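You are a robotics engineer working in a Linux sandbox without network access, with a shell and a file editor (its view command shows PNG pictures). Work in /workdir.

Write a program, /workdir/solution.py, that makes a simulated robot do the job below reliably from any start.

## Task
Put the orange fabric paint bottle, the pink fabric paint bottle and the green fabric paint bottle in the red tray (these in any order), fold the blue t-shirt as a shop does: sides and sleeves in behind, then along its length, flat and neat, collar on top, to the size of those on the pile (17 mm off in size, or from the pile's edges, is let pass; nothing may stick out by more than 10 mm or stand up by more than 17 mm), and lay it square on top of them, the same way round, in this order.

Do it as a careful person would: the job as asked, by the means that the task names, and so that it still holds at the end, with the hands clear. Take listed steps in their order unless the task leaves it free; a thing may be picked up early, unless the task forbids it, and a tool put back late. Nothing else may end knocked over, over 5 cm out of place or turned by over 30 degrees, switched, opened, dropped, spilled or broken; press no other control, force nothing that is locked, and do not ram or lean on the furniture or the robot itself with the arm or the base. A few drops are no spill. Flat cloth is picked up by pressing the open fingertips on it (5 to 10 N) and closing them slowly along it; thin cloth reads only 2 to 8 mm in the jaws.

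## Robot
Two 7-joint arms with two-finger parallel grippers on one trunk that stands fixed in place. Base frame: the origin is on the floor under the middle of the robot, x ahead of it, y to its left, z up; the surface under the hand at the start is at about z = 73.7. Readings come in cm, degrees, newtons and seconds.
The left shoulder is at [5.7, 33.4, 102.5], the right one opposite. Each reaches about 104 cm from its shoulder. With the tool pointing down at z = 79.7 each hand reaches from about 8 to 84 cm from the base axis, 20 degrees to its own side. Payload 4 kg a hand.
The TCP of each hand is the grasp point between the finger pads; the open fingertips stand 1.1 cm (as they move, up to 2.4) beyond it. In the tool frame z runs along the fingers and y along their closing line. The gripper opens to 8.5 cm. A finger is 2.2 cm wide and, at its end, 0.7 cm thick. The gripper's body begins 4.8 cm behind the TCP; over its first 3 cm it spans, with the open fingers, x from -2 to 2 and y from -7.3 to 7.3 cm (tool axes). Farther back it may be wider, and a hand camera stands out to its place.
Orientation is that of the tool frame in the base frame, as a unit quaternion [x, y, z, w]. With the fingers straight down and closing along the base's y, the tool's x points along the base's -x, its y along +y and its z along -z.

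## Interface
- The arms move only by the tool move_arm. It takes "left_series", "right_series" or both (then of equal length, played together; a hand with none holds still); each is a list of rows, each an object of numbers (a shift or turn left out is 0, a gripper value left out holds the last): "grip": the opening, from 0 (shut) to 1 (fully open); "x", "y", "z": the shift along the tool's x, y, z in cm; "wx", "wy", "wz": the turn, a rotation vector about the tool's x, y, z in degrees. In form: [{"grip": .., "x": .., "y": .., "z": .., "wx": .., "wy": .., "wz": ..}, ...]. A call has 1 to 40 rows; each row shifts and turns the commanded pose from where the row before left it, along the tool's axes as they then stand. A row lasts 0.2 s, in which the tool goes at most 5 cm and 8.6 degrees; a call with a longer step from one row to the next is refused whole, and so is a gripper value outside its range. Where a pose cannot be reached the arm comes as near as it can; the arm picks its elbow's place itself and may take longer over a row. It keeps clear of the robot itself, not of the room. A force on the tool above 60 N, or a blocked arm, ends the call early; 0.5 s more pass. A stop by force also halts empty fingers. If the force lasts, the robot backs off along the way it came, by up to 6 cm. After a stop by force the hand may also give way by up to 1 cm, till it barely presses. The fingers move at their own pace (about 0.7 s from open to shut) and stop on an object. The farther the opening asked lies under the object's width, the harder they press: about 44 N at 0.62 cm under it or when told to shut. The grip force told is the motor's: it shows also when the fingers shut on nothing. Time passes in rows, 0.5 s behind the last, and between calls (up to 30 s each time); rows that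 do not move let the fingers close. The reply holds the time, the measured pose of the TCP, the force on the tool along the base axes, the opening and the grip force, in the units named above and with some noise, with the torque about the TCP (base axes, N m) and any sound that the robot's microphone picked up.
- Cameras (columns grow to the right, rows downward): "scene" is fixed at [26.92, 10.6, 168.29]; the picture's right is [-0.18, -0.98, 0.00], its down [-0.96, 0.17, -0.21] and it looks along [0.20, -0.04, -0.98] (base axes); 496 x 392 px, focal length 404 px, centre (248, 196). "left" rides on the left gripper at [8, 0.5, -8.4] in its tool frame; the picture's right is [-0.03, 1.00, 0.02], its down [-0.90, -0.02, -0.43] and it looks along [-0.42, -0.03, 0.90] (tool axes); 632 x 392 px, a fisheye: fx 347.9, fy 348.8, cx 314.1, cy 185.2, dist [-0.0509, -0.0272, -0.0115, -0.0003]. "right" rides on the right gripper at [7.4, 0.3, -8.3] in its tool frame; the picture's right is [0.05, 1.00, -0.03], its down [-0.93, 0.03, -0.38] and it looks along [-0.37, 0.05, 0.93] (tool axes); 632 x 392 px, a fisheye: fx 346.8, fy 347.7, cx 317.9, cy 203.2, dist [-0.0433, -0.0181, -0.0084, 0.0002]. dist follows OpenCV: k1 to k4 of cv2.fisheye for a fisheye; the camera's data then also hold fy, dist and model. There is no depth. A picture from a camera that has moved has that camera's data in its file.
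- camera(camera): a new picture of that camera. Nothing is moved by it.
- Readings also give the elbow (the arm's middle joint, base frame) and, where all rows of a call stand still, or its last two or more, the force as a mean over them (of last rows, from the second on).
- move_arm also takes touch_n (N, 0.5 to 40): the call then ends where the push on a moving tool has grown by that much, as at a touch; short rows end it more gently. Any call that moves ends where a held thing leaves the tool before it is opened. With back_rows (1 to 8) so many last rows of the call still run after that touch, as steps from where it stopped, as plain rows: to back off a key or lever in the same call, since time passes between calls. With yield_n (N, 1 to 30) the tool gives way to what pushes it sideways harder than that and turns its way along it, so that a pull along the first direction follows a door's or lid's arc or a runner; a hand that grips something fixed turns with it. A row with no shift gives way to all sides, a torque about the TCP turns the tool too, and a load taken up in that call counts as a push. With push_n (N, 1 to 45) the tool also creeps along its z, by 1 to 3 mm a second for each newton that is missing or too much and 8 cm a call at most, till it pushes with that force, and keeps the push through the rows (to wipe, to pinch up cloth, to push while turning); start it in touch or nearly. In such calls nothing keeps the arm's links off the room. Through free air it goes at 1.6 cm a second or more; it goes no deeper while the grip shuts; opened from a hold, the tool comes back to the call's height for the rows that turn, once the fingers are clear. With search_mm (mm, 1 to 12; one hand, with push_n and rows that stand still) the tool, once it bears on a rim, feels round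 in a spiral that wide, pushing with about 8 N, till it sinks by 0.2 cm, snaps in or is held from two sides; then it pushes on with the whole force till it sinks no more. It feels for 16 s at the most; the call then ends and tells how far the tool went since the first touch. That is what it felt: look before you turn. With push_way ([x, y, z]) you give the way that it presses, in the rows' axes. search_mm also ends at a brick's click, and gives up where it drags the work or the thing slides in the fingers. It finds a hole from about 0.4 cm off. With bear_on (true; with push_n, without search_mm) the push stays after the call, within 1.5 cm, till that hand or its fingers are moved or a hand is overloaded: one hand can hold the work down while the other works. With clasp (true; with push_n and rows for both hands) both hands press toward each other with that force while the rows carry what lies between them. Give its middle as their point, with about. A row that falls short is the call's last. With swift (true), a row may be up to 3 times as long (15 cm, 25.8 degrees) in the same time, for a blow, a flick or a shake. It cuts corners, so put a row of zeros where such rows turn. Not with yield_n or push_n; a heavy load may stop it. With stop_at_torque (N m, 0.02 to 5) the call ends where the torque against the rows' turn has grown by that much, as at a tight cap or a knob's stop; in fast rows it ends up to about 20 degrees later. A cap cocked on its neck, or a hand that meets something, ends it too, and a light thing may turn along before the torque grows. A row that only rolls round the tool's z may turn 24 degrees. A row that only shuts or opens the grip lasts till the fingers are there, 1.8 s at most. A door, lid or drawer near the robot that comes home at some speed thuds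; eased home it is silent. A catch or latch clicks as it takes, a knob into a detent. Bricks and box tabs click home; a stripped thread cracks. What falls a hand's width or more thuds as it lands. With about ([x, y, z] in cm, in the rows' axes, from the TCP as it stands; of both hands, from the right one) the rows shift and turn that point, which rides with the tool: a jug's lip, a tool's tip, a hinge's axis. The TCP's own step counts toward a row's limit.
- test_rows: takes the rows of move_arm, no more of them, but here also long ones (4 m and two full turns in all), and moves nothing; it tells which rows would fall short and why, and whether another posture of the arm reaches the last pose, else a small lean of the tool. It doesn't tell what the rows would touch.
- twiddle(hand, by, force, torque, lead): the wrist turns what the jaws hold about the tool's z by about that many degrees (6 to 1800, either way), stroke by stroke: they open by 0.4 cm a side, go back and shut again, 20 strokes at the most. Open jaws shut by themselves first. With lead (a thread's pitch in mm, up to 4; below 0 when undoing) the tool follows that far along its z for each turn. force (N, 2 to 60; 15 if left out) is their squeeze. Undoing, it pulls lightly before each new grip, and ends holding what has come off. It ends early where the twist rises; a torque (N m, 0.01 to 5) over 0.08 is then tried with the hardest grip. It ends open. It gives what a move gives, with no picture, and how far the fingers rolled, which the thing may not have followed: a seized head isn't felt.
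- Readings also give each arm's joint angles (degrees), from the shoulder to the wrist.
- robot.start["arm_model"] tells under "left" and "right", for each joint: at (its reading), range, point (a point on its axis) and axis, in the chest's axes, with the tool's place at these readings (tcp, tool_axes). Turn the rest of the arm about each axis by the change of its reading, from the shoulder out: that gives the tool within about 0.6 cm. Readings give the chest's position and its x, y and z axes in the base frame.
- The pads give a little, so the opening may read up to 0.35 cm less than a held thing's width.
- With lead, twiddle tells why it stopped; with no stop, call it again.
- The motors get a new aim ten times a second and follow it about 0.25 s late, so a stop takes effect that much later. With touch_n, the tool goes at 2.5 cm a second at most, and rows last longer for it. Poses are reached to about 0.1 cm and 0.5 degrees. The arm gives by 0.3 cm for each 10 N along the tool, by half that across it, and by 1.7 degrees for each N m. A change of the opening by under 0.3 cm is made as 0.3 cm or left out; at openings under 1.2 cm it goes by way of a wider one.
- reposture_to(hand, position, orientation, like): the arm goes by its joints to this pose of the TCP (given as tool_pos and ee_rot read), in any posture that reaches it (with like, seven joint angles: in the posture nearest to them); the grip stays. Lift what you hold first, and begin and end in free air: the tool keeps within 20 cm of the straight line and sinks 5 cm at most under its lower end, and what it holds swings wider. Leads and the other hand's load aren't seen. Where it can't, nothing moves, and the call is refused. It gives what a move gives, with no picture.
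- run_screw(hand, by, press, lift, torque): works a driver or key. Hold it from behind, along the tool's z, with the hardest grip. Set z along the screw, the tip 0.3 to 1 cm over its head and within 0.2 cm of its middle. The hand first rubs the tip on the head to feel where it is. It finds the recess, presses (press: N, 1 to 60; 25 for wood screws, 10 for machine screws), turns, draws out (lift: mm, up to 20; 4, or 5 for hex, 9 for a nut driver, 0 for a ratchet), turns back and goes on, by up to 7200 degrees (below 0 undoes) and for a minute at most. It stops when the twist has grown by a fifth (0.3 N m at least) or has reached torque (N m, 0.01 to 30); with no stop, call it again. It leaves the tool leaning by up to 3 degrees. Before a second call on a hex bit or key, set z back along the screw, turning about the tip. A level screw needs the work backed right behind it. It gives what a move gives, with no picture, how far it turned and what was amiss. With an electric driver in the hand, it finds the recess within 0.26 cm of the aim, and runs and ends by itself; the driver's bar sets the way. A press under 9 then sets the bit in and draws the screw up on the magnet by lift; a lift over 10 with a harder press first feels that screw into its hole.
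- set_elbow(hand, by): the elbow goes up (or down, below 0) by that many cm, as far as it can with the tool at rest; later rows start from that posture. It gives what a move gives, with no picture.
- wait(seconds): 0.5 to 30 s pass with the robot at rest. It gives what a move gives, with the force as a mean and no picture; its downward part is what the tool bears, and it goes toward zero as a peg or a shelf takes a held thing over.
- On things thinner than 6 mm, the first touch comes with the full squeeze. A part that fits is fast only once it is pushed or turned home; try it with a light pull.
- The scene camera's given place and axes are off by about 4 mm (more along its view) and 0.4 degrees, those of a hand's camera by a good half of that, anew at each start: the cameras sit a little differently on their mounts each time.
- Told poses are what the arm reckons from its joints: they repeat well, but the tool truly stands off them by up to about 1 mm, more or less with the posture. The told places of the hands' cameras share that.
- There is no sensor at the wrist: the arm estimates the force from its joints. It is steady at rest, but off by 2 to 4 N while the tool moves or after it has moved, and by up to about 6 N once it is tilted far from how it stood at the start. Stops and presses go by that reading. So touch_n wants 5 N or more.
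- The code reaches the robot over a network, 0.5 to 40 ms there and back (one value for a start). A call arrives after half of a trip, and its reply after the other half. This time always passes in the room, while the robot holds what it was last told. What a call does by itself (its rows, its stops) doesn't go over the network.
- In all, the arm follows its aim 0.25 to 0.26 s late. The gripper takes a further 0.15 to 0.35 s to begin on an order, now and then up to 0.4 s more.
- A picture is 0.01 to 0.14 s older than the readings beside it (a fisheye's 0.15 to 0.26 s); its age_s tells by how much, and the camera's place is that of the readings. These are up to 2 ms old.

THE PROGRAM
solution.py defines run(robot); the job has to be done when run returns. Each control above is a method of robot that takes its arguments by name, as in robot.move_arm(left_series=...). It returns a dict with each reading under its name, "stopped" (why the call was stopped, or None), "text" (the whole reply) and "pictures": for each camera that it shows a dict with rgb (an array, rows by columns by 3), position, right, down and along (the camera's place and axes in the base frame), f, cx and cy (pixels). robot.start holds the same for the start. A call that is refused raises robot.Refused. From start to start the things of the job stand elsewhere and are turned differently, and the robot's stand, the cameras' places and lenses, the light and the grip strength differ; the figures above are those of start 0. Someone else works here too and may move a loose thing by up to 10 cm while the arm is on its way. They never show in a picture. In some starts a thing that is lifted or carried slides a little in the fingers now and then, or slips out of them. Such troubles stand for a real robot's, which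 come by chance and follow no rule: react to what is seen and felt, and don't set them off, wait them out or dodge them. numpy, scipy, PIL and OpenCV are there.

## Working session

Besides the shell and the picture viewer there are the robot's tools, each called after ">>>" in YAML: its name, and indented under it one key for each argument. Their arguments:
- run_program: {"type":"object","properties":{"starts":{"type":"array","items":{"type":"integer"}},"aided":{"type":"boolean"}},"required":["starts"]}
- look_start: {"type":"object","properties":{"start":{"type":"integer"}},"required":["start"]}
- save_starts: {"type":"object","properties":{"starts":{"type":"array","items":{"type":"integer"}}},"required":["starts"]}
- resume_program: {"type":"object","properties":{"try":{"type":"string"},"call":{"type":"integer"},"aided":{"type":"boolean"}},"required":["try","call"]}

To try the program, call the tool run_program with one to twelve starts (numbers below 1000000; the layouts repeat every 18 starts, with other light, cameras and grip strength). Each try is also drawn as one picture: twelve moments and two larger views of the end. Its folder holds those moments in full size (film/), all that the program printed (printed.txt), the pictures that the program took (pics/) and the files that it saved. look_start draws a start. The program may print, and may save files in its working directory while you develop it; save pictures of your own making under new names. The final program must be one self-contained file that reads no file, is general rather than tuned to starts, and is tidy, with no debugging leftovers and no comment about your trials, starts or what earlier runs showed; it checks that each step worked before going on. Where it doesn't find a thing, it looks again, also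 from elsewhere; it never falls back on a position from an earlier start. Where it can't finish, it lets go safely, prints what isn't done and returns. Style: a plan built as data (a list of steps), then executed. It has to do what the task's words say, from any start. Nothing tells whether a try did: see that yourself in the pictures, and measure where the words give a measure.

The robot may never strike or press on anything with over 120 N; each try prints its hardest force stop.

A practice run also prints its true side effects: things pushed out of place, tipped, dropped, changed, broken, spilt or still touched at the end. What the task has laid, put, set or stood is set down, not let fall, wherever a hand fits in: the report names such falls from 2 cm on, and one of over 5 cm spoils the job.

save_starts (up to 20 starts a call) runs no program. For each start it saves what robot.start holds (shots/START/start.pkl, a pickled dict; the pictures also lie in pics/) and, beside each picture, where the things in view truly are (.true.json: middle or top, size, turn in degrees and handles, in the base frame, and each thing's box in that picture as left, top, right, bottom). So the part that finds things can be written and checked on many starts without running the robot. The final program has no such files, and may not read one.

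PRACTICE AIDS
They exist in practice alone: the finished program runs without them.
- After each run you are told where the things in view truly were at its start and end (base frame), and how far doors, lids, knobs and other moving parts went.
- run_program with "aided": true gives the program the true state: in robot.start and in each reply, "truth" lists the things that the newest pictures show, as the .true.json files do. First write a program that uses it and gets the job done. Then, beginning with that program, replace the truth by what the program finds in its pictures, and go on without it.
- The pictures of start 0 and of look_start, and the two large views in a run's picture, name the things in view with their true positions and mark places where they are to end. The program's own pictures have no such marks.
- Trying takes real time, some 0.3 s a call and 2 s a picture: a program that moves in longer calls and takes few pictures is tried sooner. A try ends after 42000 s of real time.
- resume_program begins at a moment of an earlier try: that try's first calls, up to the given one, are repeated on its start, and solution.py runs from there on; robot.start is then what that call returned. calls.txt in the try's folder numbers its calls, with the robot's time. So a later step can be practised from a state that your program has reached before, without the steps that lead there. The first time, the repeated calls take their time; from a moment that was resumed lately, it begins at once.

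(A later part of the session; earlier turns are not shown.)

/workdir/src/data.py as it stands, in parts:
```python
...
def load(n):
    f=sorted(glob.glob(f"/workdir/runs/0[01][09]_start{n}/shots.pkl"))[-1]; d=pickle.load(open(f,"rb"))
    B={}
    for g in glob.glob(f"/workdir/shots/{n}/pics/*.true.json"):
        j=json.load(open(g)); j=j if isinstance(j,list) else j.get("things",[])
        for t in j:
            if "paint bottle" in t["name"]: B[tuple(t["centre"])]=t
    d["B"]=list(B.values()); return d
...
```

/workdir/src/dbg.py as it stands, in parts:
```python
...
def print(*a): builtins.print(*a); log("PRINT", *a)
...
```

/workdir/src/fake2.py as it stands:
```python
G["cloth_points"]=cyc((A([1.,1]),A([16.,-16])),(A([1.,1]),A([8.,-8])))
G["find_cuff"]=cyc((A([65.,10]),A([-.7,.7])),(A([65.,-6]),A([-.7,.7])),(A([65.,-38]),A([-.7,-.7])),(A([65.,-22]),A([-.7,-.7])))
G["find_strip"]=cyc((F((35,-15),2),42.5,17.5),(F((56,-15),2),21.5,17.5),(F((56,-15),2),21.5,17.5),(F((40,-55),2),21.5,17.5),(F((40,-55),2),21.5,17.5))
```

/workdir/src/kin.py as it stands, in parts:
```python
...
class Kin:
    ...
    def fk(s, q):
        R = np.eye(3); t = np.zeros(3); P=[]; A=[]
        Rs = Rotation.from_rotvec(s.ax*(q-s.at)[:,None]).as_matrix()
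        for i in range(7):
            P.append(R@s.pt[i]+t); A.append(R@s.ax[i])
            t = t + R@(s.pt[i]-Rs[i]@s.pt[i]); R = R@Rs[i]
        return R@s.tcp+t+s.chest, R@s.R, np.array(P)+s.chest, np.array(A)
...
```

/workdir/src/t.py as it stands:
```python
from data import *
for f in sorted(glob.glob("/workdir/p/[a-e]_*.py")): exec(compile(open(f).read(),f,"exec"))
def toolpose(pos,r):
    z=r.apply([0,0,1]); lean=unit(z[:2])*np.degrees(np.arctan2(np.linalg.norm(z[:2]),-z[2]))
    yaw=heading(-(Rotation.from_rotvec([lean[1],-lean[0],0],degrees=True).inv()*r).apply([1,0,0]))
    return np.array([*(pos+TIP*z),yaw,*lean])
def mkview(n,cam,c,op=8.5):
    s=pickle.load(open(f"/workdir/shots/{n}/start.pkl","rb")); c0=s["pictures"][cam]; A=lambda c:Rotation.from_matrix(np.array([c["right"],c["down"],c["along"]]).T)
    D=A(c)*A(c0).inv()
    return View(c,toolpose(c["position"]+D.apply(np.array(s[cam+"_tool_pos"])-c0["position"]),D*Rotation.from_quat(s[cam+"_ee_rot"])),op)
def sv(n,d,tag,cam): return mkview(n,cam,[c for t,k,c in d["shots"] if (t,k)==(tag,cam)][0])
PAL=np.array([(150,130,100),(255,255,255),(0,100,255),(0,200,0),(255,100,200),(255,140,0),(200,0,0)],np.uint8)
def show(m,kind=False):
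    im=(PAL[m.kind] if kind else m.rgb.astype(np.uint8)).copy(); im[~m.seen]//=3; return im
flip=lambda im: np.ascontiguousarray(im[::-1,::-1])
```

```bash
cd /workdir; cat p/e_job.py; cat src/mk.py src/dbg.py src/s.py src/ed.py
```

```text
# ---------------------------------------------------------------- the job

def distance_to_path(point, path):
    return min(np.linalg.norm(a + np.clip((point - a) @ unit(b - a), 0, np.linalg.norm(b - a))
                              * unit(b - a) - point) for a, b in zip(path, path[1:]))


def way_round(start, end, others):
    """The shortest path with one bend that keeps clear of the other bottles, or None."""
    room = [min(6, np.linalg.norm(other - start) - 0.1, np.linalg.norm(other - end) - 0.1)
            for other in others]
    bends = sorted(((start + end) / 2 + (x, y) for x in range(-16, 17, 2) for y in range(-16, 17, 2)),
                   key=lambda bend: np.linalg.norm(bend - start) + np.linalg.norm(bend - end))
    for bend in bends:
        if all(distance_to_path(other, [start, bend, end]) > gap for other, gap in zip(others, room)):
            return [start, bend, end]
    return None


def roomiest_yaw(place, others, near):
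    """The yaw, not far from near, at which the fingers keep farthest from other bottles."""
    def room(yaw):
        jaws = [place + 4 * toward(yaw + 90), place - 4 * toward(yaw + 90)]
        return min([6.0] + [distance_to_path(other, jaws) for other in others])
    return max(near + np.arange(-90, 91, 5), key=lambda yaw: room(yaw) - abs(yaw - near) / 150)


class Job:
    """What is known about the table, and the steps of the plan."""

    def __init__(self, robot):
        self.arms = Arms(robot)
        self.table = 74.0  # a rough height, until it has been felt
        self.shirt = self.scale = self.tray = self.tray_size = None
        self.pile = self.pile_length = self.pile_width = None
        self.bottle_hand = "left"

    # ---- looking

    def scan(self, hand, place, height, apart=0):
        """Pictures looking down on a place: one, or two from either side of it."""
        arms = self.arms
        poses = [reachable(hand, pose_of(np.add(place, (0, side - 1)), self.table + height, -90, (0, 15)))
                 for side in sorted({-apart, apart})]
        arms.rise([hand], self.table + 15)
        arms.settle(hand, poses[0])
        views = []
        for pose in poses:
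            arms.go(hand, pose, pose, grip=WIDE)
            views.append(arms.view(hand))
        return views

    def search(self, what, find, hand, place, height, apart=0):
        """Look at a place, and if need be round about it, until find sees the thing."""
        for shift, up in (((0, 0), 0), ((5, -4), 6), ((0, 15), 6), ((0, -15), 6), ((-10, 4), 6)):
            views = self.scan(hand, np.add(place, shift), height + up, apart)
            found = find(views)
            if found is not None:
                return views, found
        raise Trouble(f"cannot see {what}")

    def park(self, hand):
        self.arms.rise([hand], self.table + 15)
        self.arms.settle(hand, pose_of((42, 45 if hand == "left" else -45), self.table + 27, -90))

    def see_shirt(self, scale=None):
        """Find the shirt by as much of its outline as lies flat; returns the pictures."""
        middle = (52, -18) if self.shirt is None else self.shirt.point(20, 0)
        views, (self.shirt, self.scale) = self.search(
            "the blue shirt", lambda views: find_shirt(views, self.table, scale), "right", middle, 33, 15)
        return views

    def view_shirt(self, u=22, v=0, apart=0, height=30):
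        return self.scan("right", self.shirt.point(u, v), height, apart)

    def see_pile(self):
        z = self.table + PILE_HEIGHT
        if self.pile is None:
            _, sun = self.search("the pile", lambda views: find_print(views, z), "right", (50, -60), 36, 10)
            middle = sun.origin
        else:
            middle = self.pile.point(self.pile_length / 2, 0)
        _, (self.pile, self.pile_length, self.pile_width) = self.search(
            "the pile", lambda views: find_pile(views, z, middle), "right", middle, 28, 4)

    def feel_table(self):
        """Find the table's height by a light touch on the middle of the shirt."""
        arms = self.arms
        self.park("left")
        self.see_shirt()
        above = reachable("right", pose_of(self.shirt.point(28, 0), self.table + 3.5, -90))
        arms.go("right", moved(above, up=8), above, grip=0)
        for last in (False, True):
            if arms.go("right", moved(above, up=-7), pace=0.12 if last else 0.4, touch_n=5):
                raise Trouble("the table is not felt")
            touched = arms.measured("right")
            arms.go("right", moved(arms.aim["right"], up=15 if last else 0.8))
        self.table = touched[2] - corner_drop(touched, 0) - 0.15
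        self.park("right")

    # ---- the bottles

    def see_bottles(self):
        """Find the tray, and for each colour the places where its bottle may stand."""
        arms = self.arms
        if self.bottle_hand == "left" and arms.view("left").washed_out:
            self.bottle_hand = "right"
        hand = self.bottle_hand
        middle = self.shirt.point(17, 28) if self.tray is None else self.tray.origin
        views, (self.tray, self.tray_size) = self.search(
            "the red tray", lambda views: find_tray(views, self.table), hand, middle - (5, 0), 34, 9)
        return {colour: find_bottles(views, self.table, colour) for colour in PAINTS}

    def in_tray(self, place):
        return np.all(abs(self.tray.local(place)) < self.tray_size / 2 - 1)

    def free_slot(self, others):
        """A place in the tray, rather away from the shirt, that is clear of the other bottles."""
        u, v = self.tray_size / 2 - 3.3
        slots = [self.tray.point(u, v), self.tray.point(-u, v), self.tray.point(-0.2 * u, -v),
                 self.tray.point(-u, -v), self.tray.point(u, -v)]
        return max(slots, key=lambda slot: min([5.0] + [np.linalg.norm(slot - other) for other in others]))

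    def stow(self, colour):
        """Stand the bottle of this colour in the tray."""
        for _ in range(5):
            found = self.see_bottles()
            if found[colour] and self.in_tray(found[colour][0]):
                return
            others = [places[0] for name, places in found.items() if places and name != colour]
            for place in found[colour]:
                place = self.hover(colour, place, others)
                if place is not None:
                    if self.take_bottle(place):
                        self.carry_bottle(others)
                    self.leave_bottle()
                    break
        raise Trouble(f"the {colour} bottle is not in the tray")

    def hover(self, colour, place, others):
        """Bring the open hand over a bottle until it is seen right below; None if it is not."""
        arms, hand = self.arms, self.bottle_hand
        for _ in range(4):
            yaw = roomiest_yaw(place, others, easy_yaw(hand, place) + 45)
            arms.go(hand, reachable(hand, pose_of(place, self.table + 13, yaw)), grip=WIDE)
            seen = find_bottles([arms.view(hand)], self.table, colour, place, 14)
            if not seen:
                return None
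            if np.linalg.norm(seen[0] - place) < 2:
                return seen[0]
            place = seen[0]
        return None

    def take_bottle(self, place):
        """Close the fingers on a bottle's body, no harder than it takes."""
        arms, hand = self.arms, self.bottle_hand
        grasp = reachable(hand, pose_of(place, self.table + 3.7, arms.aim[hand][3]))
        arms.go(hand, moved(grasp, up=8), moved(grasp, up=7.5), grip=5.8)
        if not arms.go(hand, grasp, touch_n=8):
            return False
        for opening in np.arange(4.3, 2.3, -0.32):
            arms.go(hand, grasp, grip=opening)
            if arms.told[hand + "_grasp_force"] > 12:
                arms.holding = True
                break
        return arms.holding

    def carry_bottle(self, others):
        """Carry the held bottle low over the rim and lower it until it stands in the tray."""
        arms, hand = self.arms, self.bottle_hand
        grasp = arms.aim[hand]
        slot = self.free_slot(others)
        yaw = roomiest_yaw(slot, others, (grasp[3] + easy_yaw(hand, slot)) / 2)
        path = way_round(grasp[:2], slot, others)
        lift = 3.6 if path else 12

        def upright(place, up, yaw):
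            return pose_of(place, grasp[2] + up, yaw, Frame(yaw=yaw - grasp[3]).way(*grasp[4:]))

        path = path or [grasp[:2], slot]
        poses = [upright(place, lift, turn)
                 for place, turn in zip(path, np.linspace(grasp[3], yaw, len(path)))]
        if arms.go(hand, *poses, pace=2.5):
            arms.go(hand, upright(slot, -0.6, yaw), pace=0.3, touch_n=5)

    def leave_bottle(self):
        arms, hand = self.arms, self.bottle_hand
        arms.holding = False
        arms.go(hand, arms.aim[hand], grip=5.2)
        arms.rise([hand], self.table + 15, pace=3)

    # ---- handling cloth

    def pinch(self, bites, opening):
        """Press the open fingertips on the cloth and shut the outer finger against the inner.

        bites gives for each hand the inner finger's place, the way out to the other finger,
        the lean and the yaw to keep near. Returns whether all hands hold cloth.
        """
        arms, starts = self.arms, {}
        for hand, (inner, out, lean, near) in bites.items():
            pose = pose_of(inner + out * opening / 2, self.table, closing_yaw(out, near), lean)
            pose = reachable(hand, pose, across(out))
            starts[hand] = moved(pose, up=corner_drop(pose, opening) + 0.15)
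        arms.play({hand: [reachable(hand, moved(pose, up=14)),
                          *(moved(pose, up=up) for up in (7, 3, 1.2, 0.3, 0))]
                   for hand, pose in starts.items()}, opening)
        count = int(np.ceil(opening / 0.5))
        shares = np.array([0.2, *range(1, count + 1), count + 0.01]) / count
        arms.play({hand: [moved(pose, -bites[hand][1] * (opening / 2 - 0.15) * share) for share in shares]
                   for hand, pose in starts.items()},
                  [opening * max(0, 1 - k / count) for k in range(1, count + 3)], push_n=7)
        arms.holding = all(arms.opening(hand) > 0.12 for hand in bites)
        if not arms.holding:
            self.let_go(list(bites), np.zeros(2), opening)
        return arms.holding

    def swing(self, ends, count, rise=0.65):
        """Carry what the hands hold along an arc to these poses."""
        paths = {}
        for hand, end in ends.items():
            start, paths[hand] = self.arms.aim[hand], []
            height = rise * np.linalg.norm((end - start)[:2]) / 2
            for share in np.arange(1, count + 1) / count:
                eased = 0.25 * (1 - np.cos(np.pi * share)) + 0.5 * share
                pose = start + (end - start) * np.repeat([eased, share], 3)
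                paths[hand].append(reachable(hand, moved(pose, up=height * np.sin(np.pi * share)), spare=0.5))
        return self.arms.play(paths)

    def let_go(self, hands, away, opening=2.2, up=0.0):
        """Open a little and brush off over the edge that was held, so that it lies down."""
        arms = self.arms
        arms.holding = False
        arms.play({hand: [moved(arms.aim[hand], away * share, up * share + lift) for share, lift in
                          ((0, 0), (0.3, 0), (0.65, 0), (1, 0), (1, 4.4), (1, 8.8))]
                   for hand in hands}, opening)

    def stroke(self, start, way, z):
        """Hold the cloth down with one fingertip while the other strokes it flat."""
        arms = self.arms
        pose = pose_of(start, z, closing_yaw(way, arms.aim["right"][3]), 1.5 * way)
        pose = reachable("right", pose, across(way))

        def spread(opening, up=0.0):
            return moved(pose, way * opening / 2, drawn_back(opening) + up)

        openings = [1.3, 1.3, 2.4, 3.5, 4.6, 5.7, 6.7, 7.6, WIDE, WIDE]
        arms.go("right", *(spread(1.3, up) for up in (7, 3, 1, 0)), grip=1.3)
        arms.go("right", *(spread(opening + 0.01 * k) for k, opening in enumerate([1.35] + openings[:-1])),
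                grip=openings, push_n=5)
        arms.rise(["right"], self.table + 15)

    # ---- the shirt

    def smooth(self):
        """Brush open whatever part of the shirt lies turned over."""
        for _ in range(6):
            flap = find_flap(self.see_shirt(), self.table, self.shirt, self.scale)
            if flap is None:
                return
            self.brush(*flap)
        raise Trouble("the shirt does not lie flat")

    def brush(self, tip, out, depth):
        start, end = tip - (2 * depth + 2) * out, tip + 1.5 * out
        yaw = closing_yaw(across(out), easy_yaw("right", start))
        low = self.table + 0.75 + drawn_back(2.5)
        poses = [reachable("right", pose_of(place, z, yaw), out) for place, z in
                 ((start, low + 13), (start, low), (end, low), (end, low + 13))]
        poses = [moved(pose, up=corner_drop(pose, 2.5)) for pose in poses]
        self.arms.go("right", poses[0], moved(poses[1], up=2), grip=2.5)
        self.arms.go("right", *poses[1:], pace=2)

    def crease(self, side, slack):
        """The line along which a side is folded in."""
        half = self.pile_width / 2 + slack
        return Frame(self.shirt.point(0, side * (half - 0.75)), self.shirt.yaw + side * 1.9)

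    def fold_side(self, side):
        """Fold one side (1: left, -1: right) in by the corner of its hem, then its sleeve."""
        arms = self.arms
        views = self.see_shirt(self.scale)
        out = side * self.shirt.v
        for _ in range(4):
            u, v = cloth_points(views, self.shirt, self.table + 0.3)
            if (side * v)[u < 6].max() < self.pile_width / 2 + 2.5:
                return self.fold_sleeve(side, views)
            inner = self.shirt.point(2, side * (self.scale * CUT["hem"][1] - 2.9))
            if self.pinch({"right": (inner, out, -5 * out, easy_yaw("right", inner))}, 3.3):
                held = arms.aim["right"]
                end = pose_of(self.crease(side, 0.5).mirror(held), self.table + 1.5, held[3], 20 * out)
                self.swing({"right": reachable("right", end)}, 8)
                self.let_go(["right"], -3 * out)
            views = self.view_shirt(22, 16 * side)
        raise Trouble("the hem's corner does not stay folded in")

    def fold_sleeve(self, side, views):
        arms, crease = self.arms, self.crease(side, 0.6)
        flat_top = self.shirt.point(*np.multiply(CUT["cuff top"], (self.scale, side * self.scale)))
        flat_out = unit(self.shirt.way(*np.subtract(CUT["cuff top"], CUT["shoulder"]) * (1, side)))
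        top = crease.mirror(flat_top)
        way = crease.mirror(flat_top + flat_out) - top
        down = -side * across(way)
        end = top + 2.3 * down - 4.9 * way
        for _ in range(4):
            corner, out = find_cuff(views, self.table, self.shirt, side)
            if side * self.shirt.local(corner)[1] < self.pile_width / 2 + 6:
                return
            inner = corner + 2.0 * side * across(out) - 4.75 * out
            if self.pinch({"right": (inner, out, (0, 0), easy_yaw("right", inner) + 25 * side)}, 3.3):
                yaw = closing_yaw(way, arms.aim["right"][3] - 80 * side)
                z = self.table + (1.5 if side > 0 else 1.9)
                self.swing({"right": reachable("right", pose_of(end, z, yaw, -10 * way))}, 13)
                self.let_go(["right"], 4 * way)
                self.stroke(end - 4.4 * way + 2.6 * down, way, self.table + 0.6)
            views = self.view_shirt(22, 16 * side)
        raise Trouble("the sleeve does not stay folded in")

    def fold_length(self):
        """Take the hem in both hands and lay it just short of the collar."""
        arms = self.arms
        sides = {"left": 1, "right": -1}
        for _ in range(4):
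            strip, length, _ = find_strip(self.view_shirt(apart=8), self.shirt, self.table + 0.8)
            if length < self.pile_length + 5:
                return
            yaws = {"left": strip.yaw - 90, "right": strip.yaw - 270}
            arms.play({hand: [pose_of(strip.point(6, 20 * side), self.table + 20, yaws[hand])]
                       for hand, side in sides.items()})
            if self.pinch({hand: (strip.point(3.3, 5.2 * side), -strip.u, strip.way(7, -6 * side), yaws[hand])
                           for hand, side in sides.items()}, 4.2):
                self.swing({hand: reachable(hand, pose_of(
                    strip.point(length - 3.6, 5.2 * side), self.table + 2.4, yaws[hand],
                    strip.way(0, -10 * side))) for hand, side in sides.items()}, 16, 0.6)
                self.let_go(HANDS, 4.5 * strip.u, 2.4, -0.4)
            arms.play({hand: [moved(arms.aim[hand], strip.way(-3, 8 * side), 8)]
                       for hand, side in sides.items()}, WIDE)
            self.park("left")
        raise Trouble("the hem does not stay folded up")

    def take_packet(self, packet, yaw):
        """Pinch the folded end: one fingertip stays on the cloth, the other slides up to it."""
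        arms, opening = self.arms, 8.0

        def closing(gap):
            tilt = min(7, np.degrees(np.arcsin(min(1, 0.85 / gap))))
            z = self.table + 0.8 + (0.5 - gap / 2) * np.sin(np.radians(tilt))
            return pose_of(packet.point(opening - 1.2 - gap / 2, 0), z, yaw, tilt * packet.u)

        arms.go("right", *(moved(closing(opening), up=up) for up in (14, 5, 2, 0.5, -drawn_back(opening))),
                grip=opening)
        gaps = np.maximum(opening - 0.5 * np.arange(18), 0)
        arms.go("right", *(moved(closing(max(0.9, gap)), 0.005 * (k + 1) * packet.u,
                                 -0.2 * drawn_back(opening) - 0.8 * drawn_back(gap))
                           for k, gap in enumerate(gaps)), grip=list(np.maximum(gaps - 0.5, 0)), push_n=7)
        arms.holding = arms.opening("right") > 0.5
        if not arms.holding:
            self.let_go(["right"], np.zeros(2), opening)
        return arms.holding

    def lay_on_pile(self):
        """Lift the shirt by its folded end, turn it round and draw it out on the pile."""
        arms = self.arms
        self.see_pile()
        pile, top = self.pile, self.table + PILE_HEIGHT
        last_yaw = closing_yaw(pile.u, easy_yaw("right", pile.origin))
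        for _ in range(3):
            packet, length, _ = find_strip(self.view_shirt(30, 0, 8, 24), self.shirt, self.table + 1.2)
            easy = easy_yaw("right", packet.origin)
            yaw = easy + (last_yaw + packet.yaw - pile.yaw - easy) % 360 - 180
            if self.take_packet(packet, yaw):
                break
        else:
            raise Trouble("the folded shirt cannot be picked up")
        held, span = arms.aim["right"], length - 5.4
        lift = [pose_of(held[:2] + 10 * (1 - np.cos(turn)) * packet.u, held[2] + 17 * np.sin(turn), yaw,
                        held[4:] * np.cos(turn) ** 2) for turn in np.radians([8, 20, 35, 50, 70, 90])]
        foot = self.pile_length + 3
        path = [pose_of(pile.point(foot + 2, 0), top + span + 6, last_yaw),
                pose_of(pile.point(foot + 1.5, 0), top + span - 0.9, last_yaw)]
        for share in np.arange(1, 13) / 12:
            drawn = (span + 3) * (np.sin(share * np.pi / 2) + share) / 2
            height = 1.5 + (span - 2.4) * (np.cos(share * np.pi / 2) + 1 - share) / 2
            path.append(pose_of(pile.point(foot - drawn, 0), top + height, last_yaw, 15 * share * pile.u))
        path = [reachable("right", pose, spare=0.5) for pose in path]
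        if not (arms.go("right", *lift, moved(lift[-1], up=8), path[0])
                and arms.go("right", *path[1:], pace=3.5)):
            raise Trouble("the folded shirt slipped from the fingers")
        arms.view("right")#dbg
        self.release(path[-1])

    def release(self, end):
        arms, pile = self.arms, self.pile
        arms.holding = False
        openings = [2.0, 3.3, 4.6, 5.9, 7.2, WIDE, WIDE, WIDE]
        arms.go("right", *(moved(end, -pile.u * (opening - 1) / 2, 0.5) for opening in [1.1, 1.2] + openings[:-2]),
                grip=openings)
        arms.view("right")#dbg
        arms.go("right", *(moved(end, -pile.u * (3.75 + back), up) for back, up in
                           ((0.5, 1.2), (3, 1.0), (6, 0.3), (8, 0.3), (8, 4), (8, 9))), pace=2)

    def view_pile(self):
        return self.scan("right", self.pile.point(self.pile_length / 2, 0), 28, 7)

    def pat(self):
        """Pat the corners of the folded end down."""
        arms, top = self.arms, self.table + PILE_HEIGHT
        laid, _, _ = find_strip(self.view_pile(), self.pile, top + 1.5)
        yaw = closing_yaw(laid.v, easy_yaw("right", laid.origin))
        for side in (1, -1):
            arms.go("right", *(pose_of(laid.point(u, 2.6 * side), top + height - drawn_back(WIDE), yaw)
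                               for u, height in ((3, 7), (2.6, 3.5), (1.8, 1.5), (1.3, 0.8), (1.3, 0.8),
                                                 (1.3, 3), (1.3, 7))))
        laid, length, width = find_strip(self.view_pile(), self.pile, top + 1.5)
        print("laid", self.pile.local(laid.origin).round(1), round(laid.yaw - self.pile.yaw), round(length, 1), round(width, 1))#dbg

    def withdraw(self):
        """Set down whatever is held, let go and take both hands clear."""
        arms = self.arms
        for hand in HANDS:
            if arms.holding and arms.opening(hand) < 5:
                arms.go(hand, moved(arms.aim[hand], up=self.table + 2 - arms.aim[hand][2]), touch_n=6)
                arms.go(hand, arms.aim[hand], grip=5.5)
        arms.holding = False
        for hand in HANDS:
            arms.rise([hand], self.table + 20)


PLAN = [
    ("find the table's height", Job.feel_table, ()),
    *((f"put the {colour} bottle in the tray", Job.stow, (colour,)) for colour in PAINTS),
    ("take the left hand clear", Job.park, ("left",)),
    ("measure the pile", Job.see_pile, ()),
    ("spread the shirt flat", Job.smooth, ()),
    ("fold in the left side and sleeve", Job.fold_side, (1,)),
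    ("fold in the right side and sleeve", Job.fold_side, (-1,)),
    ("fold the shirt along its length", Job.fold_length, ()),
    ("lay the shirt on the pile", Job.lay_on_pile, ()),
    ("pat the shirt flat", Job.pat, ()),
]


def run(robot):
    job = Job(robot)
    for number, (_, step, arguments) in enumerate(PLAN):
        try:
            step(job, *arguments)
        except (Trouble, robot.Refused) as trouble:
            print(f"Stopped: {trouble}. Not done:", "; ".join(name for name, _, _ in PLAN[number:]))
            break
    try:
        job.withdraw()
    except (Trouble, robot.Refused) as trouble:
        print(f"The hands may not be clear: {trouble}")
import sys,pickle,glob,os
# mk.py final | mk.py EXPERIMENT|- starts...
src="".join(open(f).read() for f in sorted(glob.glob("/workdir/p/[a-e]_*.py")))
if sys.argv[1]=="final": src="".join(l for l in src.splitlines(True) if "#dbg" not in l)
else:
    keys=[[round(float(x),2) for x in pickle.load(open(f"/workdir/shots/{s}/start.pkl","rb"))["pictures"]["scene"]["position"]] for s in sys.argv[2:]]
    src+=open("/workdir/src/dbg.py").read()+(open("/workdir/src/"+sys.argv[1]+".py").read() if sys.argv[1]!="-" else "")+"\nKEYS=%r\n"%keys
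open("/workdir/solution.py","w").write(src); compile(src,"s","exec")

# ================= dev harness
import time, pickle, builtins, traceback, inspect
_log = open("log.txt", "w"); SHOTS = []; TRUTH = {}; JOB = []
def log(*a): builtins.print(*a, file=_log, flush=True)
def print(*a): builtins.print(*a); log("PRINT", *a)
np.set_printoptions(suppress=True, linewidth=200)
def _who(): return "/".join([f.function for f in inspect.stack(0) if isinstance(f.frame.f_locals.get("self"), Job) and f.function[0] != "<"][::-1])
def _dump():
    pickle.dump(SHOTS, open("shots.pkl", "wb"))
class Spy:
    def __init__(s, r): s.r = r; s.start = r.start; s.Refused = r.Refused
    def __getattr__(s, name):
        def call(**kw):
            try: r = getattr(s.r, name)(**kw)
            except s.r.Refused as e: log("   !! refused", name, e); raise
            j = JOB[-1]
            if name == "camera":
                h = kw["camera"]
                for t in r.get("truth", []): TRUTH[t["name"]] = t
                pic = dict(r["pictures"][h]); pic["rgb"] = cv2.imencode(".png", np.array(pic["rgb"]).astype(np.uint8))[1]
                fr = lambda f: f and (f.origin, f.yaw)
                SHOTS.append(dict(who=_who(), cam=h, pic=pic, pose=j.arms.measured(h), op=j.arms.opening(h), truth=r.get("truth"), z=j.table, shirt=fr(j.shirt), pile=fr(j.pile), size=(j.pile_length, j.pile_width), t=j.arms.told["time"]))
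                t = TRUTH.get("blue t-shirt"); o = ""
                if t and j.shirt and "stow" not in _who():
                    F = j.pile if j.pile and np.linalg.norm(j.pile.point(10, 0) - t["centre"][:2]) < 14 else j.shirt
                    f = lambda p: [round(float(x), 1) for x in (*F.local(p), p[2] - j.table)]
                    o = "%s neck %s mid %.1f top %.1f" % ([f(p) for p in t["own_corners"]], f(t["neck"]), t["centre"][2] - j.table, t["top_z"] - j.table)
                log("SHOT", len(SHOTS) - 1, _who(), h, o)
            elif name != "test_rows":
                for h in HANDS:
                    if h + "_series" in kw or kw.get("hand") == h:
                        old = j.arms.told; j.arms.told = r; m = j.arms.measured(h); j.arms.told = old
                        log(" t %.1f" % r["time"], _who(), h[0], len(kw.get(h + "_series", [])), m.round(1), "F", r[h + "_force"], "open", r[h + "_opening"], r[h + "_grasp_force"], np.round(r[h + "_joint angles"]).astype(int), *[k for k in kw if k.endswith("_n")])
                odd = [l for l in r["text"].splitlines() if (":" not in l[:22] and "joints allow" not in l) or "sound" in l]
                if odd or r["stopped"]: log("   !!", _who(), r["stopped"], odd)
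            return r
        return call
_init = Job.__init__
def _i(self, robot): JOB.append(self); _init(self, robot)
Job.__init__ = _i
def _wrap(name):
    f = globals()[name]
    def g(*a, **k):
        SC.clear(); r = f(*a, **k)
        fmt = lambda x: "F(%.1f %.1f %.1f)" % (*x.origin, x.yaw) if isinstance(x, Frame) else "(" + " ".join(map(fmt, x)) + ")" if isinstance(x, (tuple, list)) else str(x if x is None else np.round(x, 2))
        log("  FOUND", name, *[x for x in a if isinstance(x, str)], fmt(r), *SC); return r
    globals()[name] = g
for _n in [n for n in list(globals()) if n.startswith("find_")]: _wrap(_n)
_run = run; VAR = 0
def setup(): pass
def run(robot):
    global VAR
    key = [round(float(x), 2) for x in robot.start["pictures"]["scene"]["position"]] if "scene" in robot.start.get("pictures", {}) else None
    VAR = KEYS.index(key) if key in KEYS else 0; log("variant", VAR); setup()
    try: _run(Spy(robot))
    except Exception: log("CRASH", traceback.format_exc()); builtins.print("CRASH, see log")
    finally: log("TABLE", JOB[-1].table); _dump()
"""s.py RUN starts|all COLS spec...   spec = regex of step path[@index][:mode]; modes raw, s (shirt frame), p (pile frame), k (packet); scans are merged"""
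from t import *
import re
def shots(run,n):
    S=pickle.load(open(f"/workdir/runs/{run}_start{n}/shots.pkl","rb")); G=[]
    for k,s in enumerate(S):
        s["k"]=k
        if G and len(G[-1])==1 and s["who"]==G[-1][0]["who"] and "scan" in s["who"] and abs(s["pose"][0]-G[-1][0]["pose"][0])<.5 and s["pose"][1]>G[-1][0]["pose"][1]+3: G[-1].append(s)
        else: G.append([s])
    return G
def views(g): return [View({**s["pic"],"rgb":cv2.imdecode(s["pic"]["rgb"],1)},s["pose"],s["op"]) for s in g]
def starts(run): return sorted((int(f.split("start")[-1]) for f in glob.glob(f"/workdir/runs/{run}_start*")),key=lambda n:n)
def draw(g,mode):
    s=g[-1]; V=views(g)
    if mode=="raw": return cv2.imdecode(s["pic"]["rgb"],1)
    if mode=="raw0": return cv2.imdecode(g[0]["pic"]["rgb"],1)
    f,us,vs,h,c={"s":("shirt",(-4,48),(-28,28),.3,.16),"t":("shirt",(-4,48),(-15,15),.8,.125),"k":("shirt",(8,48),(-14,14),1.2,.1),"p":("pile",(-4,26),(-14,14),5.5,.1)}[mode]
    m=Map(V,Frame(*s[f]),us,vs,s["z"]+h,c); im=show(m); P=lambda u,v:(int((v-vs[0])/c),int((u-us[0])/c))
    if mode=="p": L,W=s["size"]; cv2.rectangle(im,P(0,-W/2),P(L,W/2),(255,255,0),1)
    else:
        for u in range(0,50,10):
            for v in (-18,-9,0,9,18): cv2.circle(im,P(u,v),1,(255,255,0),-1)
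    return flip(im)
if __name__=="__main__":
    run=sys.argv[1]; ims=[]
    for n in (starts(run) if sys.argv[2]=="all" else sys.argv[2].split(",")):
        G=shots(run,n)
        for sp in sys.argv[4:]:
            sp,mode=(sp.split(":")+["raw"])[:2]; pat,idx=(sp.split("@")+[None])[:2]
            gs=[g for g in G if re.search(pat,g[0]["who"])]
            if idx is not None:
                try: gs=[gs[int(idx)]]
                except IndexError: ims.append(np.zeros((9,9,3),np.uint8)); continue
            ims+=[label(draw(g,mode),"%s #%d"%(n,g[-1]["k"])) for g in gs]
    cols=int(sys.argv[3]); rows=[ims[i:i+cols] for i in range(0,len(ims),cols)]; R=[]
    for r in rows:
        H=max(i.shape[0] for i in r); R.append(np.hstack([np.pad(i,((0,H-i.shape[0]),(0,2),(0,0))) for i in r]))
    W=max(r.shape[1] for r in R); sheet([np.vstack([np.pad(r,((0,2),(0,W-r.shape[1]),(0,0))) for r in R])],1,"/workdir/v/a.png",1750)
def sub(f,*pairs):
    f="/workdir/p/"+f; s=open(f).read()
    for a,b in zip(pairs[::2],pairs[1::2]):
        assert a in s,(f,a); s=s.replace(a,b)
    open(f,'w').write(s)
def block(f,a,b,new):
    f="/workdir/p/"+f; s=open(f).read(); i=s.index(a); j=s.index(b,i+1) if b else len(s)
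    open(f,'w').write(s[:i]+new+s[j:])
```

```bash
cd /workdir; grep -v "as was asked" runs/017_start1014/log.txt | cut -c1-200 | head -60; cat src/kin.py
```

```text
variant 0
 t 11.1 feel_table/park l 0 [ 42.   45.  101.  -89.8  -0.2   0.1] F [0.3, -0.7, 0.3] open 8.52 0.1 [ 16  13  44  98  -9  74 -61]
 t 14.5 feel_table/see_shirt/search/scan r 0 [ 52.  -34.  107.1 -90.2   0.   15.3] F [0.5, -0.1, -0.4] open 8.52 0.1 [-37  27 -42  71   2  87  88]
 t 15.4 feel_table/see_shirt/search/scan r 2 [ 52.  -34.  107.1 -90.    0.   15.1] F [0.6, -0.2, -0.4] open 8.52 0.1 [-37  27 -42  71   3  87  88]
SHOT 0 feel_table/see_shirt/search/scan right 
 t 17.6 feel_table/see_shirt/search/scan r 8 [ 52.  -4. 107. -90.   0.  15.] F [-0.2, -1.5, -0.1] open 8.52 0.0 [  3  32 -40  64   8  82  53]
SHOT 1 feel_table/see_shirt/search/scan right 
  FOUND find_shirt (F(41.1 -16.9 4.2) 0.99)
 t 20.4 feel_table r 9 [ 69.  -14.8  77.5 -90.2  -0.1   0.1] F [-0.2, -0.7, 0.8] open 0.0 24.6 [  6  64 -27  52  26  70  61]
 t 23.6 feel_table r 18 [ 69.1 -14.8  73.4 -90.2  -0.1   0.1] F [-0.1, -0.9, 1.5] open 0.0 24.4 [  6  67 -26  53  26  66  61] touch_n
 t 24.4 feel_table r 1 [ 69.  -14.8  74.1 -90.2  -0.1   0.1] F [-0.9, -0.5, -0.2] open 0.0 23.5 [  6  66 -26  53  26  66  61]
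 t 27.0 feel_table r 29 [ 69.  -14.8  73.3 -90.2  -0.1   0.1] F [-1.5, -0.4, 1.2] open 0.0 24.2 [  6  66 -26  53  26  66  61] touch_n
 t 28.4 feel_table r 4 [ 69.  -14.8  88.3 -90.2  -0.1   0.1] F [-1.0, -0.9, 0.7] open 0.0 23.7 [  7  58 -27  43  23  83  64]
 t 31.5 feel_table/park r 0 [ 42.  -45.  100.3 -89.8   0.3   0. ] F [-0.4, -1.1, 0.8] open 0.0 24.7 [-33  12 -18  97   4  71 105]
SHOT 2 stow/see_bottles left 
 t 34.9 stow/see_bottles/search/scan l 0 [ 51.    2.3 107.1 -89.9   0.6  14.6] F [0.2, 1.2, 0.3] open 8.52 0.0 [  56   46   49   38  -20  111 -113]
 t 35.8 stow/see_bottles/search/scan l 2 [ 51.    2.3 107.1 -89.9   0.6  14.5] F [0.2, 1.4, 0.3] open 8.52 0.1 [  56   46   49   38  -20  111 -113]
SHOT 3 stow/see_bottles/search/scan left 
 t 37.5 stow/see_bottles/search/scan l 5 [ 51.   20.3 107.3 -90.   -0.1  15. ] F [-0.4, -0.7, 1.3] open 8.52 0.1 [ 54  32  54  67 -10  94 -95]
SHOT 4 stow/see_bottles/search/scan left 
  FOUND find_tray (F(58.0 14.9 4.8) [14.25 13.25])
  FOUND find_bottles orange ([40.81 11.44]) 0.26
  FOUND find_bottles pink ([39.07 18.89]) 0.18
  FOUND find_bottles green ([49.01  3.79]) 0.19
 t 40.3 stow/hover l 6 [  40.8   11.4   86.1 -112.2   -0.1    0.3] F [0.4, 0.3, 0.1] open 8.52 0.1 [ 61  29  41 108 -23  52 -76]
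SHOT 5 stow/hover left 
  FOUND find_bottles orange ([40.86 11.68]) 0.31
 t 41.3 stow/take_bottle l 2 [  40.9   11.7   84.4 -112.3    0.2    0.1] F [-0.1, 0.2, 1.3] open 5.84 0.1 [ 59  30  40 110 -25  49 -74]
 t 44.8 stow/take_bottle l 2 [  40.8   11.7   76.8 -112.3    0.2    0.1] F [0.9, -1.9, 1.4] open 5.84 0.0 [ 54  38  32 114 -33  37 -68] touch_n
 t 45.9 stow/take_bottle l 1 [  40.8   11.7   76.9 -112.3    0.2    0.1] F [1.0, -1.4, 1.3] open 4.32 0.0 [ 54  38  32 114 -33  37 -68]
 t 47.1 stow/take_bottle l 1 [  40.8   11.7   76.9 -112.3    0.2    0.1] F [1.0, -1.4, 1.3] open 4.04 0.0 [ 54  38  32 114 -33  37 -68]
 t 48.3 stow/take_bottle l 1 [  40.8   11.7   76.9 -112.3    0.2    0.1] F [1.0, -1.4, 1.3] open 3.64 0.0 [ 54  38  32 114 -33  37 -68]
 t 49.5 stow/take_bottle l 1 [  40.8   11.7   76.9 -112.3    0.2    0.1] F [1.3, -1.5, 1.3] open 3.31 0.1 [ 54  38  32 114 -33  37 -68]
 t 50.7 stow/take_bottle l 1 [  40.8   11.7   76.9 -112.3    0.2    0.1] F [0.7, -1.1, 3.4] open 3.16 2.7 [ 54  38  32 114 -33  37 -68]
 t 51.6 stow/take_bottle l 1 [  40.8   11.7   76.9 -112.3    0.2    0.1] F [0.7, -1.0, 4.1] open 3.12 17.7 [ 54  38  32 114 -33  37 -68]
 t 54.6 stow/carry_bottle l 12 [  61.5   18.6   80.5 -128.8    0.3   -0. ] F [-1.0, 1.2, -0.4] open 3.12 17.8 [ 30  50  30  77 -26  60 -47]
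 t 57.8 stow/carry_bottle l 14 [  61.5   18.5   77.3 -128.7    0.2   -0.1] F [-0.8, -0.4, 1.3] open 3.12 17.4 [ 30  52  29  78 -27  57 -46] touch_n
 t 58.9 stow/leave_bottle l 1 [  61.5   18.5   77.3 -128.7    0.2   -0.1] F [-0.7, -0.5, 1.0] open 5.2 0.0 [ 30  52  29  78 -27  57 -46]
 t 60.2 stow/leave_bottle l 4 [  61.6   18.5   88.2 -128.8    0.3   -0. ] F [-0.9, -0.5, -0.7] open 5.24 0.0 [ 30  44  32  71 -23  70 -50]
SHOT 6 stow/see_bottles left 
 t 63.8 stow/see_bottles/search/scan l 0 [ 53.1   4.9 107.1 -90.2   0.   14.8] F [-0.7, -0.5, -0.5] open 5.2 0.0 [  53   48   56   37  -25  112 -107]
 t 65.1 stow/see_bottles/search/scan l 2 [ 53.1   4.9 107.1 -90.2   0.   14.8] F [-0.7, -0.4, -0.5] open 8.52 0.0 [  53   48   56   37  -25  112 -107]
SHOT 7 stow/see_bottles/search/scan left 
 t 66.8 stow/see_bottles/search/scan l 5 [ 53.   23.  107.2 -90.1   0.   14.8] F [0.2, 0.2, 1.2] open 8.52 0.0 [ 52  35  61  65 -15  95 -87]
SHOT 8 stow/see_bottles/search/scan left 
  FOUND find_tray (F(58.1 14.8 4.4) [14.22 13.13])
  FOUND find_bottles orange ([60.83 18.27]) 0.29
  FOUND find_bottles pink ([39.17 18.89]) 0.19
  FOUND find_bottles green ([49.1   3.69]) 0.23
SHOT 9 stow/see_bottles left 
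 t 69.8 stow/see_bottles/search/scan l 0 [ 53.    4.8 107.1 -90.1   0.7  14.8] F [0.1, 0.5, 0.5] open 8.52 0.0 [  54   47   55   38  -24  111 -107]
 t 70.7 stow/see_bottles/search/scan l 2 [ 53.    4.9 107.2 -90.1   0.6  14.7] F [0.1, 0.7, 0.5] open 8.52 0.0 [  54   47   55   38  -24  111 -107]
SHOT 10 stow/see_bottles/search/scan left 
 t 72.4 stow/see_bottles/search/scan l 5 [ 53.   22.9 107.2 -90.    0.2  15. ] F [0.3, 1.2, 0.1] open 8.52 0.0 [ 52  34  60  66 -14  94 -88]
SHOT 11 stow/see_bottles/search/scan left 
  FOUND find_tray (F(58.0 14.8 4.4) [14.19 13.12])
  FOUND find_bottles orange ([60.82 18.29]) 0.29
  FOUND find_bottles pink ([39.19 18.89]) 0.18
  FOUND find_bottles green ([49.1   3.68]) 0.23
 t 75.1 stow/hover l 6 [  39.2   18.9   86.2 -109.    -0.1    0.1] F [-0.3, 0.5, -0.2] open 8.52 0.0 [ 59  25  49 117 -25  49 -67]
import numpy as np, pickle
from scipy.spatial.transform import Rotation
class Kin:
    def __init__(s, start, h):
        m = start["arm_model"][h]
        s.at = np.radians(m["at"]); s.rng = np.radians(m["range"]); s.pt = np.array(m["point"]); s.ax = np.array(m["axis"]); s.ax/=np.linalg.norm(s.ax,axis=1)[:,None]
        s.tcp = np.array(m["tcp"]); s.R = np.array(m["tool_axes"]).T; s.chest = np.array(start["chest position"])
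    def fk(s, q):
        R = np.eye(3); t = np.zeros(3); P=[]; A=[]
        Rs = Rotation.from_rotvec(s.ax*(q-s.at)[:,None]).as_matrix()
        for i in range(7):
            P.append(R@s.pt[i]+t); A.append(R@s.ax[i])
            t = t + R@(s.pt[i]-Rs[i]@s.pt[i]); R = R@Rs[i]
        return R@s.tcp+t+s.chest, R@s.R, np.array(P)+s.chest, np.array(A)
    def ik(s, q, p, r, it=30):
        q=q.copy(); Rm=r.as_matrix()
        for _ in range(it):
            x,R,P,A = s.fk(q)
            e = np.r_[(p-x)/30, Rotation.from_matrix(Rm@R.T).as_rotvec()]
            if np.linalg.norm(e)<1e-4: break
            J = np.vstack([np.cross(A,x-P).T/30, A.T])
            free=np.ones(7,bool)
            for _ in range(3):
                Jf=J*free
                dq = Jf.T@np.linalg.solve(Jf@Jf.T+1e-3*np.eye(6), e)
                bad=((q+dq<s.rng[:,0])|(q+dq>s.rng[:,1]))&free
                if not bad.any(): break
                free&=~bad
            q = np.clip(q+dq*min(1,0.3/(np.abs(dq).max()+1e-9)), s.rng[:,0], s.rng[:,1])
        return q, np.linalg.norm(e[:3])*30, np.degrees(np.linalg.norm(e[3:]))
if __name__=="__main__":
    d=pickle.load(open('/workdir/shots/3/start.pkl','rb'))
    k=Kin(d,'right')
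    print(k.fk(np.radians([-11.4, 56.5, -57.5, 110.0, 68.2, 51.6, 97.2]))[0], k.fk(np.radians([-19.3, 66.3, -62.3, 26.6, 53.9, 117.3, 175.2]))[0])
    np.set_printoptions(precision=2,suppress=True)
    for h in ('left','right'):
        print(*Kin(d,h).fk(np.zeros(7)),sep='\n')
```

```bash
cd /workdir; ls runs | grep 013; for d in runs/013_start1008 runs/013_start1009 runs/013_start26 runs/013_start44; do grep -h " l \| left" $d/log.txt 2>/dev/null | cut -c1-220 | head -8; done; python3 -c "
import pickle;d=pickle.load(open('shots/1008/start.pkl','rb'));print(d['arm_model']['left']['range'],d['arm_model']['right']['range'])"
```

```text
013_start116
013_start134
013_start152
013_start170
013_start188
013_start206
013_start26
013_start44
013_start62
013_start8
013_start80
013_start98
016_start1013
 t 90.3 +5.6 n 24 real 3 left [ 40.  12.  95. -90.   0.   0.] err [-0.06  0.03 -0.08] F [0.5, -0.7, -1.4] open 8.5 0.0 [-102.  -59.  -73.   99.  -56.  100.  -61.]
 t 92.5 +2.2 n 8 real 2 left [ 35.  -12.9  82.6 -91.3   6.9  -5.4] err [-0.02  0.07 -0.06] F [0.9, -0.4, -0.9] open 4.17 0.1 [-84. -82. -75.  92. -86.  98. -92.]
 t 93.8 +1.3 n 4 real 10 left [ 35.  -12.9  75.6 -91.3   6.9  -5.4] err [-0.04  0.1  -0.  ] F [0.7, -0.6, -1.3] open 4.17 0.0 [-83. -88. -79.  95. -92.  93. -91.]
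 t 97.7 +3.9 n 11 real 98 left [ 37.  -13.   75.6 -91.3   6.9  -5.4] err [-0.04 -0.11 -0.27] F [-2.1, -1.8, 5.1] open 0.62 18.8 [-86. -88. -80.  92. -92.  92. -91.]
 t 101.5 +3.8 n 16 real 91 left [ 72.6 -13.8  77.4 -91.3  12.9 -17.1] err [ 0.11  0.07 -0.14] F [-0.2, -2.5, -0.6] open 0.62 19.1 [-136.  -84.  -88.   32. -102.   80. -100.]
 t 104.5 +3.0 n 7 real 50 left [ 77.1 -13.9  86.2 -91.3  19.1 -21.2] err [ 0.16  0.18 -0.28] F [0.9, -0.5, -1.8] open 2.46 0.1 [-139.  -79.  -86.   28. -105.   78. -101.]
 t 107.8 +3.3 n 13 real 3 left [ 45.  30. 100. -90.   0.   0.] err [ 0.15  0.2  -0.18] F [0.1, -1.3, -1.5] open 8.5 0.1 [-128.  -51.  -74.   94.  -50.  100.  -38.]
 t 122.1 +2.4 n 9 real 1 left [ 65.5   2.   88.  -90.    0.  -45. ] err [ 0.06  0.17 -0.27] F [-0.6, -1.4, -0.8] open 8.5 0.1 [-150.  -65. -118.   68.  -95.   98.  -61.]
 t 105.2 +2.9 n 11 real 2 left [ 62.9   1.1  88.  -90.    0.  -45. ] err [ 0.04 -0.07  0.  ] F [-1.8, -0.3, 1.6] open 8.53 0.0 [-146.  -64. -116.   74.  -96.   99.  -59.]
 t 120.8 +5.6 n 25 real 143 left [ 52. -18.  90. -90.  10. -55.] err [ 0.06 -0.05  0.05] F [0.1, 0.6, 1.1] open 8.53 0.0 [-117.  -59. -118.   99. -114.   82.  -51.]
 t 128.9 +2.1 n 5 real 3 left [ 42. -28.  84. -90.   5. -55.] err [-0.   -0.03  0.03] F [-0.3, -0.9, 1.3] open 8.53 0.1 [-104.  -63. -123.  100. -123.   73.  -54.]
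[[-175.0, 175.0], [-126.0, 126.0], [-175.0, 175.0], [2.0, 145.0], [-175.0, 175.0], [-117.0, 117.0], [-175.0, 175.0]] [[-175.0, 175.0], [-126.0, 126.0], [-175.0, 175.0], [2.0, 145.0], [-175.0, 175.0], [-117.0, 117.0], [-175.0, 175.0]]
```

```bash
cd /workdir/src; python3 -c "
from kin import *
np.set_printoptions(precision=1,suppress=True)
d=pickle.load(open('../shots/1008/start.pkl','rb'));k=Kin(d,'left')
for q in ([56,46,49,38,-20,111,-113],[16,13,44,98,-9,74,-61],[54,38,32,114,-33,37,-68],[-83,-88,-79,95,-92,93,-91],[-136,-84,-88,32,-102,80,-100],[0]*7):
    x,R,P,A=k.fk(np.radians(q)); print(x,P[3],P[5])
print(A)
"
```

```text
[ 50.7   1.5 109.2] [ 23.7   8.1 131.4] [ 50.6  -6.4 139.1]
[ 41.3  45.3 103. ] [ 15.7  31.  143.4] [ 42.   45.4 134. ]
[40.6 11.3 79.2] [ 21.9  12.2 135.4] [ 40.6  11.4 110.2]
[ 34.9 -12.3  78. ] [ -0.2  -8.6 103.3] [ 30.8  -9.5 108.6]
[ 72.9 -12.1  80.1] [ 35.3   3.1 106.3] [ 66.   -3.4 109. ]
[  6.   32.9 206.9] [  6.   33.6 144.6] [  6.   32.9 176. ]
[[ 0.  0. -1.]
 [ 0.  1.  0.]
 [ 0.  0.  1.]
 [ 0.  1. -0.]
 [-0. -0.  1.]
 [ 0.  1. -0.]
 [-0.  0.  1.]]
```

```bash
cd /workdir; sed -i 's/corner_drop(touched, 0) - 0.15/corner_drop(touched, 0) - 0.25/' p/e_job.py; python3 src/mk.py - && python3 src/fake.py | tail -3
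```

```text
laid [0. 0.] -3 21.5 17.5
ok 216.89999999999995
```

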